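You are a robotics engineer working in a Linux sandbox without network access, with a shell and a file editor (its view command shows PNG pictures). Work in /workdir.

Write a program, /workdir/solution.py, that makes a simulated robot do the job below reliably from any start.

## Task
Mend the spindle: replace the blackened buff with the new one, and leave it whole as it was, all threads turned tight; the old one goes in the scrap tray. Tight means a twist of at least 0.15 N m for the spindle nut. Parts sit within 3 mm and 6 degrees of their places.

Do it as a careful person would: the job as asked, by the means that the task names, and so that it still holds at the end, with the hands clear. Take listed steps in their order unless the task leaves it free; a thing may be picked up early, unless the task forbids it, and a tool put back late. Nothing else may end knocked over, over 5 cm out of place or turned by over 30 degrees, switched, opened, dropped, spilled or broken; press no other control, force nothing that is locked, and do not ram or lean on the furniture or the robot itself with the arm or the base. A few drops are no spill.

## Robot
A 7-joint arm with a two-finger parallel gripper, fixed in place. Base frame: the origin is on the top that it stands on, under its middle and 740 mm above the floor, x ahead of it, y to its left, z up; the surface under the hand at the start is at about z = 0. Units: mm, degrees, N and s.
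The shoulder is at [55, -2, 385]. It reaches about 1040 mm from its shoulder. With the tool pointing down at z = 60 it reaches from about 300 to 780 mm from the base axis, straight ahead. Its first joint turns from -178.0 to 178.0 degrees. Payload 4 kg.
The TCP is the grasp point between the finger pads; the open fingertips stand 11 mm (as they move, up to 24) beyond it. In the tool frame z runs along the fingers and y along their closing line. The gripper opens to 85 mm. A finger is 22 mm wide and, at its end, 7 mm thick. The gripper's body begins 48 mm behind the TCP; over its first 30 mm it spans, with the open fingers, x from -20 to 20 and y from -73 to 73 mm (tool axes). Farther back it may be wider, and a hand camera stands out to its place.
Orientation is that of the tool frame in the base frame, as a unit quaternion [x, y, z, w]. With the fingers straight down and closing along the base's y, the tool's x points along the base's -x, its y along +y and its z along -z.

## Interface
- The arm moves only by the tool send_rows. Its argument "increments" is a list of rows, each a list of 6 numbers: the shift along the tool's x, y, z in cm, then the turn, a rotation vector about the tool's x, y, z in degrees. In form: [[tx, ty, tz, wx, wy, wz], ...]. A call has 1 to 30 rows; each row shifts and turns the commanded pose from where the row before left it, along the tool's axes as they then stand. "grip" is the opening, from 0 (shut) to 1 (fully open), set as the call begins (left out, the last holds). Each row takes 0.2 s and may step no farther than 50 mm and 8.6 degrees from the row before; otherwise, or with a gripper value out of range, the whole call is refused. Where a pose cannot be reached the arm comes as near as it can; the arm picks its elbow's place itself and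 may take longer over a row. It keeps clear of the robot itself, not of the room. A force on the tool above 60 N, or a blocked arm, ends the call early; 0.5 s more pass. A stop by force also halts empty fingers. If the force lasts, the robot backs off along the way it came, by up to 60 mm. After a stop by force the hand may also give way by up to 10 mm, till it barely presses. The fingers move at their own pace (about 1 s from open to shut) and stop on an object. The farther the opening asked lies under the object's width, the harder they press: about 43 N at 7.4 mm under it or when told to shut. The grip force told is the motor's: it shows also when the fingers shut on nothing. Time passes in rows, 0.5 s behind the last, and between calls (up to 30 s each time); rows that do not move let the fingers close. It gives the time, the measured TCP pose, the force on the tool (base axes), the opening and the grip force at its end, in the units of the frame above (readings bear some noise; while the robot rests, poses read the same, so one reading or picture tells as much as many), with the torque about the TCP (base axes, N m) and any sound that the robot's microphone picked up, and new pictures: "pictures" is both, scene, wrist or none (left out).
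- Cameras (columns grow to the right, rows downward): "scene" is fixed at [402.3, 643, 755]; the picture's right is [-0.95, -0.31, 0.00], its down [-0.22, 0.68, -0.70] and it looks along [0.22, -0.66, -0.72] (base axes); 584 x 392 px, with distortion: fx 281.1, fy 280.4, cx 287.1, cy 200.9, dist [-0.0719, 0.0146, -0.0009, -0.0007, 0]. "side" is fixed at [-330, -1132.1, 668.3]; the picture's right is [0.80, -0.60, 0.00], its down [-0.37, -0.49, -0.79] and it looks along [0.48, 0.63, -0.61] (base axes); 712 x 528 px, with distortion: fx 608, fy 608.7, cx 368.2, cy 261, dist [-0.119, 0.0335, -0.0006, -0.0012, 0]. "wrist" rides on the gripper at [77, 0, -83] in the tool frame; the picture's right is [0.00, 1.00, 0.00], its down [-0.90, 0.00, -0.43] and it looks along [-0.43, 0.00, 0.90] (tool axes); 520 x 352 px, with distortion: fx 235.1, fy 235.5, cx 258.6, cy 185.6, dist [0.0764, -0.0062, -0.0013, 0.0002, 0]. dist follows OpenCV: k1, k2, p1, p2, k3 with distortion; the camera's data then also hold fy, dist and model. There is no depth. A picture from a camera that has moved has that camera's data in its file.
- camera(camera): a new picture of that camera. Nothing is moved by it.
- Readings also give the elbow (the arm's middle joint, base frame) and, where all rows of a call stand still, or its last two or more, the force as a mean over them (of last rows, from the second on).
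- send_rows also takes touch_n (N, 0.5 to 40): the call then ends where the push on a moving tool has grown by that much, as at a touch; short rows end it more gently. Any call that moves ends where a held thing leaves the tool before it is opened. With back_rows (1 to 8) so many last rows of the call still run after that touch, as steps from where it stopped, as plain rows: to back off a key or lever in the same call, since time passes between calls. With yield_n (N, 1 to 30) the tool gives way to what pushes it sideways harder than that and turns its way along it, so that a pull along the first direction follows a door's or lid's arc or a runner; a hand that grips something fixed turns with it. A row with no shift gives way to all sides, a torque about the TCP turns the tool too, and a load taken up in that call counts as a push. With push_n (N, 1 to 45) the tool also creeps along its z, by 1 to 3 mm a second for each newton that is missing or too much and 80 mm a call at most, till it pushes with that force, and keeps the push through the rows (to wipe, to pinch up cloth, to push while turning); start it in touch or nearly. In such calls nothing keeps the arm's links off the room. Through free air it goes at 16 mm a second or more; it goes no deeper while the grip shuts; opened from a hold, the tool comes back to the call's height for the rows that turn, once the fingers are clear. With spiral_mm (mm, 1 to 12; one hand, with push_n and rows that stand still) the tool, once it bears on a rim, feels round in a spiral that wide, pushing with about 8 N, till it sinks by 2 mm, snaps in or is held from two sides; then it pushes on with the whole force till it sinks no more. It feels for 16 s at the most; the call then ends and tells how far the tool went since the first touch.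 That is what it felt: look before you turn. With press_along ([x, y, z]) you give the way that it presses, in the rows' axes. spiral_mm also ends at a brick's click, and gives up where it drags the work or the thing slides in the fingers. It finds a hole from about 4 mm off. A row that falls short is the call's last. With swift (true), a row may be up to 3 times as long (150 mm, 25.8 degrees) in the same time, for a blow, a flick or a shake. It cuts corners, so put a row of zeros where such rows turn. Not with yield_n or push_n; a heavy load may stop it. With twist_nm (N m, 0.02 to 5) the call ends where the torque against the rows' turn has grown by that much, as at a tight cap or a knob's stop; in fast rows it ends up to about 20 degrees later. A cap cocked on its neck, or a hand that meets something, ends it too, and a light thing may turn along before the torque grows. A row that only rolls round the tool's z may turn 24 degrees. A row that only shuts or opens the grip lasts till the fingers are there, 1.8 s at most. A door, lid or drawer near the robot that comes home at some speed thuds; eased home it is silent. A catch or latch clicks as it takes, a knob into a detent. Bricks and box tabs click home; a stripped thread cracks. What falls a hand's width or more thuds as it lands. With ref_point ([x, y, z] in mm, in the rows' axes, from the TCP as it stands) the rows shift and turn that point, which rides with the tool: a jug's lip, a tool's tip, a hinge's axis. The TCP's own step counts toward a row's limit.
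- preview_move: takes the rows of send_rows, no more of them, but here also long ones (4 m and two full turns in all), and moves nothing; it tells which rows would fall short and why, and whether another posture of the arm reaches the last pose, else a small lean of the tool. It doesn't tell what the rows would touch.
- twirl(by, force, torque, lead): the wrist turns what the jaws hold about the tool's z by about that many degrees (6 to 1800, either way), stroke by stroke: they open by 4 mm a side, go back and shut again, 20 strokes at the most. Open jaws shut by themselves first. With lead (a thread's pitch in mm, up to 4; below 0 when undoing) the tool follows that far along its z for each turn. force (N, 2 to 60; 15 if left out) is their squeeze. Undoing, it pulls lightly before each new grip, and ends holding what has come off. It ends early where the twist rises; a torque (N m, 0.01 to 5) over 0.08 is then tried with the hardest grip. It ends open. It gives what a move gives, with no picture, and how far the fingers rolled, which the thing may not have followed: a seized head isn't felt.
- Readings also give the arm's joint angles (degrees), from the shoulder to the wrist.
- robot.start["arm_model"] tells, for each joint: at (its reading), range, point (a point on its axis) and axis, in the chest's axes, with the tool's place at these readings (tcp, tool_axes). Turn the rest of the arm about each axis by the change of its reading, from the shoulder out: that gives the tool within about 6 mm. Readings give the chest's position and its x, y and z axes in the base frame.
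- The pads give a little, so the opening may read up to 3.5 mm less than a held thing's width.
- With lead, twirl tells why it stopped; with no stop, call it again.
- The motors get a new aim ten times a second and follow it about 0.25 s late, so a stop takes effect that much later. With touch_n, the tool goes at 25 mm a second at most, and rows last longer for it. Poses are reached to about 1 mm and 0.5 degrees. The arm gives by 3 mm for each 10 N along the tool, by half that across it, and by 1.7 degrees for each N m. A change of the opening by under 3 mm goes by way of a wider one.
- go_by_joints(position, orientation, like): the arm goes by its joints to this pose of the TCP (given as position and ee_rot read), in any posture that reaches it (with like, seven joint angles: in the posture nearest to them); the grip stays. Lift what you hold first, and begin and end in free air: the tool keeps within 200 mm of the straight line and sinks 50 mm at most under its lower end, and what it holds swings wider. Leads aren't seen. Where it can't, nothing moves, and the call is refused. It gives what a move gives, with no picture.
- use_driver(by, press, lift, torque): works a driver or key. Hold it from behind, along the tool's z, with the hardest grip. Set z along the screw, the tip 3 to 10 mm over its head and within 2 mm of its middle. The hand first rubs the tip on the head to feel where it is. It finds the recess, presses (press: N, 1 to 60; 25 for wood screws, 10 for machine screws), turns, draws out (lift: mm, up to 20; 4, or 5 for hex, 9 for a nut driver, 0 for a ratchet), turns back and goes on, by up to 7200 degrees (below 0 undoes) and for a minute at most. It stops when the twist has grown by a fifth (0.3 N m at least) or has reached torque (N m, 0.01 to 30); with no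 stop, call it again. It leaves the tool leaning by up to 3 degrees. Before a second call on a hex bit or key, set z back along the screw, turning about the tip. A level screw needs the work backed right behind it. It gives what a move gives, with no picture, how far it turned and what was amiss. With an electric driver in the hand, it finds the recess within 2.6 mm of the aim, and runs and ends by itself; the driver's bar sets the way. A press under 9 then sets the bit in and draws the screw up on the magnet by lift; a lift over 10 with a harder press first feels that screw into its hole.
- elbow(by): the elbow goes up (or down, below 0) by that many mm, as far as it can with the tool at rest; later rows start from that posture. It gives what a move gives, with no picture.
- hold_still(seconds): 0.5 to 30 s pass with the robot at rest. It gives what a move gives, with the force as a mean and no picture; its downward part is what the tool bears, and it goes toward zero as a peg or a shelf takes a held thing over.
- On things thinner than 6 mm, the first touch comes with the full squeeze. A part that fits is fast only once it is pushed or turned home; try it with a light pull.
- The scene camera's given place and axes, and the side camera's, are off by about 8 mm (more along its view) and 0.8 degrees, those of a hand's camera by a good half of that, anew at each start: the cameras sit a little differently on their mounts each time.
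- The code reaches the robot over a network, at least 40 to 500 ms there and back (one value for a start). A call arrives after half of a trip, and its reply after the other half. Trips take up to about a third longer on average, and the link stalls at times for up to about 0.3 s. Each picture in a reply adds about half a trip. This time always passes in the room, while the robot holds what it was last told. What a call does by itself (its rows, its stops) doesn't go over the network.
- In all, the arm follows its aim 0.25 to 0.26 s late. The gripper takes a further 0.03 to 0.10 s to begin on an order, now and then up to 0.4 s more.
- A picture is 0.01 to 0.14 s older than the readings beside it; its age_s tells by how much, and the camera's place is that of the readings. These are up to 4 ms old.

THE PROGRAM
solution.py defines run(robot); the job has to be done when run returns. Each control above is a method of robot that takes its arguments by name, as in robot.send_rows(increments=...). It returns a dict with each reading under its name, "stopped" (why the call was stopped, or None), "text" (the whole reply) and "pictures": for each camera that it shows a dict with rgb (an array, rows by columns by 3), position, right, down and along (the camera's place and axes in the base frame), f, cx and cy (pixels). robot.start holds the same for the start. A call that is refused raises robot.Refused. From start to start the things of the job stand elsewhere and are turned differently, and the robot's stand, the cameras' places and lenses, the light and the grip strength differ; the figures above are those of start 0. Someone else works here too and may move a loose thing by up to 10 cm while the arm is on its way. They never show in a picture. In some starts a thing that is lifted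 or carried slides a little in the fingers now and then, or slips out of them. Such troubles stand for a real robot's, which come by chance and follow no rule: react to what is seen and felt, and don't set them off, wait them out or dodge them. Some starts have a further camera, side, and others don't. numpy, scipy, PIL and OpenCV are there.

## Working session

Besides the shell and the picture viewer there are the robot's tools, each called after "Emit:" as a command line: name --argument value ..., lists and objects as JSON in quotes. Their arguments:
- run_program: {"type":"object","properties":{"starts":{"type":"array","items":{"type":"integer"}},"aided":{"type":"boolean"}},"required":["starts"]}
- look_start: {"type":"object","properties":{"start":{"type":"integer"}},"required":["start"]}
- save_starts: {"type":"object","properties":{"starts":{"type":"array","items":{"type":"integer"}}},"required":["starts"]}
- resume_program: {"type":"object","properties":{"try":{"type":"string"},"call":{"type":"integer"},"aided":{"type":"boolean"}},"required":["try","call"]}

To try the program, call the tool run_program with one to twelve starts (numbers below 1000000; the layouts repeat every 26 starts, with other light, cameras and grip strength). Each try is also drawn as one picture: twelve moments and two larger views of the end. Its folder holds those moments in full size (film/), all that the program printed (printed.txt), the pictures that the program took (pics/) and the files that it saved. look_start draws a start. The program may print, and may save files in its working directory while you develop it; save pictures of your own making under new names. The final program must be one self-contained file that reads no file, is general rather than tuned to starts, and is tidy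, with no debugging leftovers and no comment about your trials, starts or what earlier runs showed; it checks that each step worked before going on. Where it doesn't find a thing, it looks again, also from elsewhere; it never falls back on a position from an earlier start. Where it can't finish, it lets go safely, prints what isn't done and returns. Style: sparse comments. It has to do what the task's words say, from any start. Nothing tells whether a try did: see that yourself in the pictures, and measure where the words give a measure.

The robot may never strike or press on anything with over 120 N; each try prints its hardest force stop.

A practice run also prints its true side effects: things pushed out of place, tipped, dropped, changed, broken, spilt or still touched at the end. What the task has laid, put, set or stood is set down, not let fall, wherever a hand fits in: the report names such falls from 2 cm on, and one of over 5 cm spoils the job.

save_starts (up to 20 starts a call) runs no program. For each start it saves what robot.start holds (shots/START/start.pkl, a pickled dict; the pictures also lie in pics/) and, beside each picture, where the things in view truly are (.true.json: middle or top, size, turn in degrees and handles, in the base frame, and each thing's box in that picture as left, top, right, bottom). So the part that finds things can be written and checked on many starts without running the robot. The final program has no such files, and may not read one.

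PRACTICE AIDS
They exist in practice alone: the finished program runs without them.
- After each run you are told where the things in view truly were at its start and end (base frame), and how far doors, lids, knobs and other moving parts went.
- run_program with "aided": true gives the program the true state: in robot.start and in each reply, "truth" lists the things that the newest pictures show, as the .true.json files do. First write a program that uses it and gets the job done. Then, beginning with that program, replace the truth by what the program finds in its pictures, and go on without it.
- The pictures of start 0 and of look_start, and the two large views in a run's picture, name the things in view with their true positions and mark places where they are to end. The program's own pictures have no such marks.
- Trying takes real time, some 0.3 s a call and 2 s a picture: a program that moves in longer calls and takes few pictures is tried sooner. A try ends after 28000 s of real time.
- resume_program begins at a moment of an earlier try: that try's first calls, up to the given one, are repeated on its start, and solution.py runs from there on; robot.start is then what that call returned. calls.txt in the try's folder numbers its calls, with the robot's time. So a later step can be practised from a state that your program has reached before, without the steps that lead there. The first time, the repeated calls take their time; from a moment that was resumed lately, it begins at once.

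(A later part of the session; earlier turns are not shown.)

```bash
cd /workdir && sed -n '/^STEP cap/,$p' runs/025_start213/log.txt | cut -c1-200 | sed 's/g\/_c\///' | head -90
```

```text
STEP cap park
7 22.1 take_off/arrive/look/travel/go 11  [  68.7 -568.4  205.2] h-83 t0 F [-0.3  0.1 -0.3] Mz 0.01 g 85.1 q [-16  13  59  -4]   
    # fit_plate () -> ([  71.39 -569.07    0.  ] 66.86)
8 23.6 take_off/go 1 {'grip': 34} [  71.6 -568.9  204.9] h-83 t0 F [ 0.1 -0.6  0.9] Mz 0.01 g 33.5 q [-16  13  59  -4]   
9 24.9 take_off/go_exactly/go 3  [  72.1 -569.3  191.9] h-83 t0 F [ 0.3 -0.2 -0.5] Mz -0.01 g 33.5 q [-17  15  58  -5]   
10 26.6 take_off/go 5 {'touch_n': 5} [  73.1 -569.1  170.4] h-83 t-0 F [ 0.   0.5 -0.1] Mz 0.02 g 33.5 q [-16  15  55  -5]   
11 27.8 take_off/close_on/set_gap 1 {'grip': 8} [  71.7 -569.6  170.8] h-83 t0 F [-1.4 -0.5  0.2] Mz -0.04 g 15.7 q [-16  15  55  -5]   
12 29.1 take_off/go_z/go 4  [  72.6 -565.1  182. ] h-83 t-1 F [-0.4  1.1  1. ] Mz 0.01 g 7.5 q [-16  14  57  -4] the held thing left the tool; the   
      HELD tip cap [19.1  1.8 28.8] 0
13 30.1 recover/go_z/go 1  [  72.2 -564.6  183. ] h-83 t-1 F [-0.5 -0.3 -0.1] Mz -0.02 g 7.3 q [-16  14  57  -4]   
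      TRUE tip cap [73.0, -584.0, 153.0] 0
14 31.2 recover/feel_on_spindle/go_z/go 2  [  73.1 -564.7  203.8] h-83 t-1 F [-0.1 -0.4 -0.1] Mz 0.02 g 7.3 q [-16  14  60  -4]   
15 32.4 recover/feel_on_spindle/arrive/look/travel/go 3  [  71.3 -568.9  203.6] h-83 t0 F [-0.  -0.2 -0.2] Mz 0.0 g 7.3 q [-16  14  59  -4]   
    # fit_plate () -> ([  71.09 -569.19    0.  ] 67.05)
16 34.1 recover/feel_on_spindle/go_exactly/go 3 {'grip': 13} [  71.3 -568.9  203.7] h-83 t0 F [ 0.  -0.1  0.1] Mz 0.0 g 13.3 q [-16  14  59  -4]   
17 36.0 recover/feel_on_spindle/go 5 {'touch_n': 4} [  71.8 -569.5  183.5] h-83 t0 F [-0.9  0.8 -0.6] Mz -0.01 g 13.4 q [-16  14  57  -4] the force on the tool changed by a  
18 37.1 recover/feel_on_spindle/go_z/go 2  [  71.8 -570.5  205.9] h-83 t0 F [ 0.6  0.1 -0.1] Mz -0.01 g 13.2 q [-16  13  60  -3]   
    # feel_on_spindle (cap) -> 143
19 38.3 take_off/arrive/look/travel/go 3  [  71.4 -570.5  205.8] h-83 t0 F [ 0.1  0.1 -0.3] Mz -0.01 g 13.2 q [-16  13  60  -3]   
    # fit_plate () -> ([  70.95 -569.13    0.  ] 67.04)
20 40.2 take_off/go 1 {'grip': 34} [  71.4 -570.5  205.8] h-83 t0 F [-0.  -0.1  0. ] Mz 0.01 g 34.6 q [-16  13  60  -3]   
21 41.5 take_off/go_exactly/go 3  [  71.  -569.9  192.5] h-83 t0 F [-0.1 -0.2 -0.3] Mz 0.03 g 34.6 q [-15  13  58  -3]   
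22 42.7 take_off/go_exactly/go 3  [  71.2 -568.8  191.7] h-83 t0 F [ 0.1  0.  -0.2] Mz 0.02 g 34.6 q [-15  13  58  -4]   
23 44.4 take_off/go 5 {'touch_n': 5} [  71.1 -568.1  169.2] h-83 t-0 F [-0.1 -0.7 -0.1] Mz -0.01 g 34.6 q [-15  14  55  -4]   
24 46.0 take_off/close_on/set_gap 1 {'grip': 8} [  71.  -565.1  168.7] h-83 t-1 F [0.2 3.3 0.9] Mz -0.05 g 3.7 q [-15  14  56  -4]   
25 47.5 take_off/close_on/set_gap 1 {'grip': 32} [  70.8 -564.9  168.6] h-83 t-1 F [ 0.1 -0.1  0. ] Mz 0.0 g 31.9 q [-15  14  56  -3]   
26 48.4 recover/go_z/go 1  [  71.2 -569.1  171.9] h-83 t-0 F [ 0.4 -0.6  0.2] Mz -0.02 g 31.9 q [-15  14  56  -4]   
27 49.4 recover/feel_on_spindle/go_z/go 2  [  71.3 -569.7  205.8] h-83 t-0 F [-0.7  0.3  0.1] Mz -0.01 g 31.9 q [-15  13  60  -3]   
28 50.6 recover/feel_on_spindle/arrive/look/travel/go 3  [  71.2 -569.9  205.5] h-83 t-0 F [-0.1  0.3  0.2] Mz 0.0 g 31.9 q [-15  13  60  -3]   
    # fit_plate () -> ([  71.37 -569.06    0.  ] 66.93)
29 52.5 recover/feel_on_spindle/go_exactly/go 3 {'grip': 13} [  71.2 -569.9  205.5] h-83 t-0 F [ 0.1 -0.1  0.1] Mz 0.0 g 12.8 q [-15  13  60  -3]   
30 53.8 recover/feel_on_spindle/go_exactly/go 3 {'grip': 13} [  71.3 -569.3  205.4] h-83 t-0 F [0.1 0.1 0.2] Mz -0.02 g 12.8 q [-15  13  60  -3]   
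31 55.7 recover/feel_on_spindle/go 5 {'touch_n': 4} [  71.1 -568.7  183.7] h-83 t-0 F [-0.1  0.4 -0.3] Mz 0.02 g 13.0 q [-14  13  57  -3] the force on the tool changed by a  
32 56.8 recover/feel_on_spindle/go_z/go 2  [  72.2 -568.5  204.9] h-83 t-0 F [-0.2 -0.2 -0.9] Mz -0.01 g 12.7 q [-14  12  59  -3]   
    # feel_on_spindle (cap) -> 143
33 58.0 take_off/arrive/look/travel/go 3  [  71.8 -567.8  204.7] h-83 t-0 F [0.1 0.2 0.1] Mz 0.03 g 12.7 q [-14  12  59  -3]   
    # fit_plate () -> ([  70.99 -569.37    0.  ] 67.01)
34 59.5 take_off/go 1 {'grip': 34} [  71.8 -567.8  204.6] h-83 t-0 F [0.2 0.1 0. ] Mz 0.02 g 34.0 q [-14  12  59  -3]   
35 60.8 take_off/go_exactly/go 3  [  71.5 -568.   192.2] h-83 t-0 F [ 0.  -0.6 -0.3] Mz 0.01 g 34.0 q [-14  12  58  -3]   
36 62.0 take_off/go_exactly/go 3  [  71.8 -568.6  191.9] h-83 t0 F [ 0.2  0.3 -0.2] Mz 0.0 g 34.0 q [-14  12  57  -3]   
37 63.7 take_off/go 5 {'touch_n': 5} [  71.5 -569.2  169.7] h-83 t0 F [ 0.1 -0.3 -0.1] Mz 0.0 g 34.0 q [-14  12  54  -3]   
38 65.3 take_off/close_on/set_gap 1 {'grip': 8} [  71.6 -569.2  169.9] h-83 t0 F [ 0.2 -0.1  0.2] Mz 0.0 g 15.4 q [-14  12  54  -3]   
39 66.6 take_off/go_z/go 4  [  70.9 -566.1  176.6] h-83 t-0 F [0.6 0.6 1.7] Mz -0.02 g 8.4 q [-13  12  56  -3] the held thing left the tool; the  pop 
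      HELD tip cap [19.1  0.3 21.5] 6
40 67.4 recover/go_z/go 1  [  70.9 -565.8  177.9] h-83 t-0 F [-1.   0.3 -1.3] Mz -0.05 g 8.4 q [-13  12  56  -3]   
      TRUE tip cap [74.0, -584.0, 155.0] 0
41 68.5 recover/feel_on_spindle/go_z/go 2  [  70.1 -565.7  204.4] h-83 t-0 F [-0.2 -0.9 -0.7] Mz 0.02 g 8.4 q [-13  12  59  -2]   
42 69.7 recover/feel_on_spindle/arrive/look/travel/go 3  [  71.4 -568.3  204. ] h-83 t-0 F [-0.1  0.3  0.1] Mz 0.03 g 8.4 q [-13  12  59  -2]   
    # fit_plate () -> ([  70.96 -568.92    0.  ] 66.95)
43 71.2 recover/feel_on_spindle/go_exactly/go 3 {'grip': 13} [  71.4 -568.4  204.1] h-83 t-0 F [ 0.2  0.1 -0.1] Mz 0.0 g 12.9 q [-13  12  59  -2]   
44 73.0 recover/feel_on_spindle/go 5 {'touch_n': 4} [  71.4 -568.6  183.7] h-83 t-0 F [ 0.5 -0.5 -0.1] Mz 0.01 g 13.0 q [-13  12  57  -2] the force on the tool changed by a  
45 74.1 recover/feel_on_spindle/go_z/go 2  [  71.  -569.4  206.2] h-83 t-0 F [-0.8  0.3  1.5] Mz 0.0 g 13.0 q [-13  11  60  -2]   
    # feel_on_spindle (cap) -> 143
46 75.4 take_off/arrive/look/travel/go 3  [  71.  -569.4  205.8] h-83 t-0 F [ 0.  -0.2  0. ] Mz 0.0 g 13.0 q [-13  11  60  -2]   
    # fit_plate () -> ([  71.53 -569.09    0.  ] 66.79)
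47 76.9 take_off/go 1 {'grip': 34} [  71.  -569.4  205.8] h-83 t-0 F [ 0.1  0.2 -0.1] Mz 0.01 g 33.9 q [-13  11  60  -2]   
48 78.2 take_off/go_exactly/go 3  [  71.4 -569.3  191.9] h-83 t-0 F [-0.  -0.1 -0.6] Mz 0.02 g 33.9 q [-13  11  58  -2]   
49 79.8 take_off/go 5 {'touch_n': 5} [  71.4 -568.3  171. ] h-83 t-0 F [-0.1  0.   0.1] Mz 0.0 g 33.9 q [-12  11  55  -2]   
50 81.6 take_off/close_on/set_gap 1 {'grip': 8} [  71.7 -565.6  170.2] h-83 t-0 F [0.  2.1 0.3] Mz 0.02 g 8.2 q [-12  11  55  -2] the held thing left the tool; the   
51 82.8 take_off/close_on/set_gap 1 {'grip': 32} [  71.8 -565.5  170. ] h-83 t-0 F [0.1 0.1 0.1] Mz 0.0 g 32.1 q [-12  11  55  -2]   
52 83.7 recover/go_z/go 1  [  71.9 -565.5  172.2] h-83 t-0 F [-0.1 -0.8  0.3] Mz 0.01 g 32.1 q [-12  11  55  -2]   
53 84.8 recover/feel_on_spindle/go_z/go 2  [  71.8 -564.7  204.9] h-83 t-0 F [ 0.8  0.4 -0.5] Mz 0.0 g 32.1 q [-12  10  59  -1]   
54 86.0 recover/feel_on_spindle/arrive/look/travel/go 3  [  72.2 -568.8  204.8] h-83 t-0 F [-0.2 -0.  -0. ] Mz 0.02 g 32.1 q [-12  10  59  -2]   
    # fit_plate () -> ([  70.91 -569.14    0.  ] 67.10)
55 88.0 recover/feel_on_spindle/go_exactly/go 3 {'grip': 13} [  72.1 -568.8  204.8] h-83 t-0 F [ 0.  -0.1 -0.2] Mz 0.03 g 13.0 q [-12  10  59  -2]   
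56 89.8 recover/feel_on_spindle/go 5 {'touch_n': 4} [  71.4 -568.   183.5] h-83 t-0 F [-0.5  0.4 -0.9] Mz 0.03 g 13.4 q [-12  11  56  -2] the force on the tool changed by a  
57 90.9 recover/feel_on_spindle/go_z/go 2  [  72.4 -568.9  205.5] h-83 t-0 F [ 0.7 -0.5 -0.4] Mz 0.03 g 12.8 q [-12  10  59  -1]   
    # feel_on_spindle (cap) -> 143
58 92.2 take_off/arrive/look/travel/go 3  [  72.4 -568.6  205. ] h-83 t-0 F [-0.2 -0.1 -0.2] Mz -0.01 g 12.8 q [-12  10  59  -1]   
    # fit_plate () -> ([  71.11 -569.2     0.  ] 67.16)
59 93.7 take_off/go 1 {'grip': 34} [  72.4 -568.6  205. ] h-83 t-0 F [ 0.1  0.  -0. ] Mz -0.01 g 34.0 q [-12  10  59  -1]   
60 94.9 take_off/go_exactly/go 3  [  72.4 -569.1  192.1] h-83 t-0 F [ 0.3 -0.1  0. ] Mz -0.01 g 34.0 q [-11  10  57  -1]   
61 96.2 take_off/go_exactly/go 3  [  71.5 -568.7  191.2] h-83 t0 F [ 0.2  0.  -0.3] Mz 0.01 g 34.0 q [-12  10  57  -1]   
62 97.8 take_off/go 5 {'touch_n': 5} [  71.2 -569.5  169.5] h-83 t0 F [ 0.8  0.1 -1.6] Mz 0.01 g 34.0 q [-11  10  54  -1]   
63 100.0 take_off/close_on/set_gap 1 {'grip': 8} [  71.  -566.2  169.1] h-83 t-0 F [0.5 2.2 0.6] Mz 0.01 g 8.7 q [-11  10  55  -1] the held thing left the tool; the   
      MOVED tip cap [73.0, -585.0, 155.0] 2
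64 101.2 take_off/close_on/set_gap 1 {'grip': 32} [  71.  -566.2  169.1] h-83 t-0 F [0.  0.3 0. ] Mz 0.01 g 32.0 q [-11  10  55  -1]   
      MOVED tip cap [74.0, -584.0, 155.0] 0
65 102.1 recover/go_z/go 1  [  70.6 -567.   171.3] h-83 t-0 F [ 0.   0.  -0.2] Mz -0.01 g 32.0 q [-11  10  55  -1]   
66 103.2 recover/feel_on_spindle/go_z/go 2  [  70.5 -566.6  204.8] h-83 t-0 F [-0.5 -0.5 -0.4] Mz 0.03 g 32.0 q [-11   9  59   0]   
67 104.4 recover/feel_on_spindle/arrive/look/travel/go 3  [  70.8 -569.3  204.5] h-83 t0 F [-0.2 -0.3 -0.1] Mz 0.0 g 32.0 q [-11  10  59   0]   
    # fit_plate () -> ([  71.21 -569.07    0.  ] 66.98)
68 106.3 recover/feel_on_spindle/go_exactly/go 3 {'grip': 13} [  70.6 -570.1  204.9] h-83 t0 F [-0.  0.  0.] Mz 0.02 g 12.8 q [-11   9  59   0]   
69 107.5 recover/feel_on_spindle/go_exactly/go 3 {'grip': 13} [  70.9 -568.9  204.7] h-83 t0 F [ 0.3 -0.1  0.2] Mz 0.0 g 12.8 q [-11   9  59   0]   
70 109.5 recover/feel_on_spindle/go 5 {'touch_n': 4} [  71.6 -568.2  183.5] h-83 t-0 F [-0.2  0.5  0.4] Mz 0.02 g 13.1 q [-11  10  56  -1] the force on the tool changed by a  
71 110.6 recover/feel_on_spindle/go_z/go 2  [  72.  -567.8  205.1] h-83 t0 F [-0.3 -0.2  1.2] Mz 0.03 g 12.9 q [-11   9  59   0]   
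    # feel_on_spindle (cap) -> 143
72 111.8 take_off/arrive/look/travel/go 3  [  72.  -568.   205.5] h-83 t0 F [-0.2  0.   0.2] Mz -0.02 g 12.9 q [-11   9  59   0]   
    # fit_plate () -> ([  70.99 -568.98    0.  ] 66.94)
73 113.4 take_off/go 1 {'grip': 34} [  72.  -568.   205.6] h-83 t-0 F [ 0.2 -0.2 -0.4] Mz 0.01 g 33.9 q [-10   9  59  -1]   
```

```bash
cd /workdir && for r in runs/02[2-5]*; do echo $r $(sed -n '/^STEP cap park/,/^STEP nut/p' $r/log.txt | grep -E "close_on|take_off/go_z" | head -2 | sed -E 's/.*\} +\[/[/; s/.*go [0-9]+ +\[/[/; s/q \[[^]]*\]//' | cut -c1-110); done
```

```text
runs/022_start208 [ 130.4 -567.1 170.2] h-77 t-0 F [0.2 0.2 0.2] Mz 0.03 g 17.3 [ 129.7 -567.5 207.2] h-77 t-0 F [ 0.2 -0.8 -0.6] Mz -0.02 g 17.3 pop
runs/022_start218 [389.8 530.3 170.4] h53 t-0 F [ 0.6 -0.3 0.3] Mz 0.02 g 17.6 [390.3 529.7 206.3] h53 t-0 F [ 0.4 -0.4 -0.5] Mz 0.0 g 17.6 pop
runs/022_start225 [ -13.5 -627.9 170.1] h269 t-0 F [-0.6 0.1 0.2] Mz 0.0 g 17.6 [ -12.8 -627.3 206.1] h269 t0 F [ 0.4 0.6 -0.4] Mz 0.02 g 17.6 pop
runs/022_start226 [389.8 498.4 170.2] h52 t-0 F [-0.3 -0.1 0.2] Mz 0.02 g 17.5 [390.7 498.6 205.7] h52 t-0 F [-0.1 1.2 0.7] Mz 0.01 g 17.5 pop
runs/022_start237 [ 74.2 -568.8 169.8] h-82 t0 F [-1. -0.3 0.1] Mz 0.01 g 17.8 [ 75.3 -569.7 205.4] h-82 t0 F [-0.2 0.5 -0.2] Mz 0.0 g 17.8 pop
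runs/022_start243 [ 137.8 -610.6 170.6] h-77 t0 F [ 0.8 -0.2 0.3] Mz 0.0 g 18.3 [ 137.8 -611.4 205. ] h-77 t-0 F [ 0.3 0. -1. ] Mz 0.01 g 18.3 pop
runs/023_start208 [ 130.3 -566.2 170.9] h-77 t0 F [0.3 0.3 0.4] Mz 0.03 g 17.3 [ 129.5 -566.9 206.6] h-77 t0 F [ 0. -0.9 -0.5] Mz -0.02 g 17.3 pop
runs/023_start218 [390.4 530.5 169.7] h54 t0 F [ 0.4 -0.2 0.1] Mz 0.0 g 17.6 [389.8 530.9 205.5] h54 t0 F [-0.1 0.1 0.3] Mz 0.03 g 17.6 pop
runs/023_start225 [ -13.3 -628. 169.3] h269 t-0 F [-0.2 0. 0.2] Mz -0.01 g 17.8 [ -13.3 -627.9 204.9] h269 t-0 F [ 0.5 0.3 -0.9] Mz 0.01 g 17.8 pop
runs/023_start226 [389.2 497.9 169. ] h52 t0 F [ 1.1 -1.3 0.1] Mz 0.01 g 17.4 [388.2 498. 204.8] h52 t-0 F [-0.4 0.3 -0.2] Mz 0.02 g 17.4 pop
runs/023_start237 [ 74.2 -568.5 170.9] h-83 t0 F [-0.2 -0. 0.1] Mz -0.01 g 17.8 [ 74.8 -568.9 206.1] h-83 t0 F [ 0.7 0.6 -0.7] Mz 0.01 g 17.8 pop
runs/023_start243 [ 137.8 -609.3 170. ] h-77 t-0 F [0.3 0. 0. ] Mz 0.04 g 17.9 [ 136.3 -610.2 205.5] h-77 t-0 F [ 0.7 -0.9 -0.1] Mz 0.01 g 17.9 pop
runs/024_start202 [ 26.6 -566.1 170.8] h-87 t-0 F [-0.5 0.1 -0. ] Mz 0.01 g 17.5 [ 27.5 -567.1 206.1] h-87 t0 F [-0.7 0. -0.3] Mz 0.01 g 17.5 pop
runs/024_start211 [ 74.3 -569. 169.6] h-83 t0 F [-0.4 -0. 0. ] Mz 0.01 g 17.9 [ 74.1 -569.4 206.6] h-83 t0 F [ 0.1 -0.1 0. ] Mz -0.04 g 17.9 pop
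runs/024_start222 [ 2.7 -659.9 169.6] h270 t0 F [-0.2 0.1 0. ] Mz -0.01 g 17.2 [ 2.9 -660.7 205.3] h270 t0 F [0.4 0.3 0.2] Mz -0.02 g 17.2 pop
runs/024_start231 [ 157.6 -597.4 170.8] h-75 t0 F [0.8 0.2 0.4] Mz 0.02 g 18.0 [ 157.9 -598.5 205.4] h-75 t-0 F [ 0. -0.1 -0.1] Mz 0.02 g 18.0 pop
runs/025_start203 [398.3 504.6 170.2] h52 t-0 F [ 0.2 -0.4 0.2] Mz 0.05 g 18.2 [398. 504.1 205.3] h52 t-0 F [-0.3 0.3 -0.2] Mz 0.0 g 17.5 pop
runs/025_start213 [ 71.7 -569.6 170.8] h-83 t0 F [-1.4 -0.5 0.2] Mz -0.04 g 15.7 [ 72.6 -565.1 182. ] h-83 t-1 F [-0.4 1.1 1. ] Mz 0.01 g 7.5 the held thing left the tool; the
runs/025_start240 [ 82.1 -560.7 169.4] h-82 t0 F [1.4 0.3 0.2] Mz 0.0 g 17.9 [ 82.3 -560.7 205.1] h-82 t-0 F [-0.2 -0.2 1. ] Mz 0.01 g 17.9 pop
```

```bash
cd /workdir; ls; ls runs | tail -20; grep '#' runs/025_start213/log.txt | head -20; ls runs/025_start213
```

```text
dev
m_scene0.png
m_scene1.png
m_scene2.png
m_side0.png
m_side1.png
m_side2.png
m_wrist0.png
m_wrist1.png
m_wrist2.png
pics
runs
shots
solution.py
start0
summ.py
summ2.py
z.png
021_start243
022_start208
022_start218
022_start225
022_start226
022_start237
022_start243
023_start208
023_start218
023_start225
023_start226
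023_start237
023_start243
024_start202
024_start211
024_start222
024_start231
025_start203
025_start213
025_start240
    # spot_spindle () -> (0.74 [  69.06 -581.16    0.  ])
    # spot_spindle () -> (0.49 [  91.17 -598.35    0.  ])
    # spot_spindle () -> (0.76 [  80.65 -588.79    0.  ])
    # spot_spindle () -> (1.00 [  73.79 -572.41    0.  ])
    # spot_spindle () -> (0.72 [  74.18 -570.77    0.  ])
    # spot_spindle () -> (0.56 [  69.49 -572.78    0.  ])
    # calibrate () -> ([  68.48 -568.48    0.  ] 66.79 [-4.37  3.92  4.2   0.25  1.36  0.11] 0.63)
    # find_tray () -> ([  56.65 -771.4     0.  ] 78.78)
    # find_upright (new buff) -> ([ 138.79 -380.21    9.  ] [0. 0. 1.])
    # fit_plate () -> ([  71.39 -569.07    0.  ] 66.86)
    # fit_plate () -> ([  71.09 -569.19    0.  ] 67.05)
    # feel_on_spindle (cap) -> 143
    # fit_plate () -> ([  70.95 -569.13    0.  ] 67.04)
    # fit_plate () -> ([  71.37 -569.06    0.  ] 66.93)
    # feel_on_spindle (cap) -> 143
    # fit_plate () -> ([  70.99 -569.37    0.  ] 67.01)
    # fit_plate () -> ([  70.96 -568.92    0.  ] 66.95)
    # feel_on_spindle (cap) -> 143
    # fit_plate () -> ([  71.53 -569.09    0.  ] 66.79)
    # fit_plate () -> ([  70.91 -569.14    0.  ] 67.10)
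calls.txt
film
film.png
log.txt
pics
printed.txt
solution.py
w001.pkl
w002.pkl
w004.pkl
w005.pkl
w006.pkl
w007.pkl
w015.pkl
w019.pkl
w028.pkl
w033.pkl
w042.pkl
w046.pkl
w054.pkl
w058.pkl
w067.pkl
w072.pkl
w080.pkl
```

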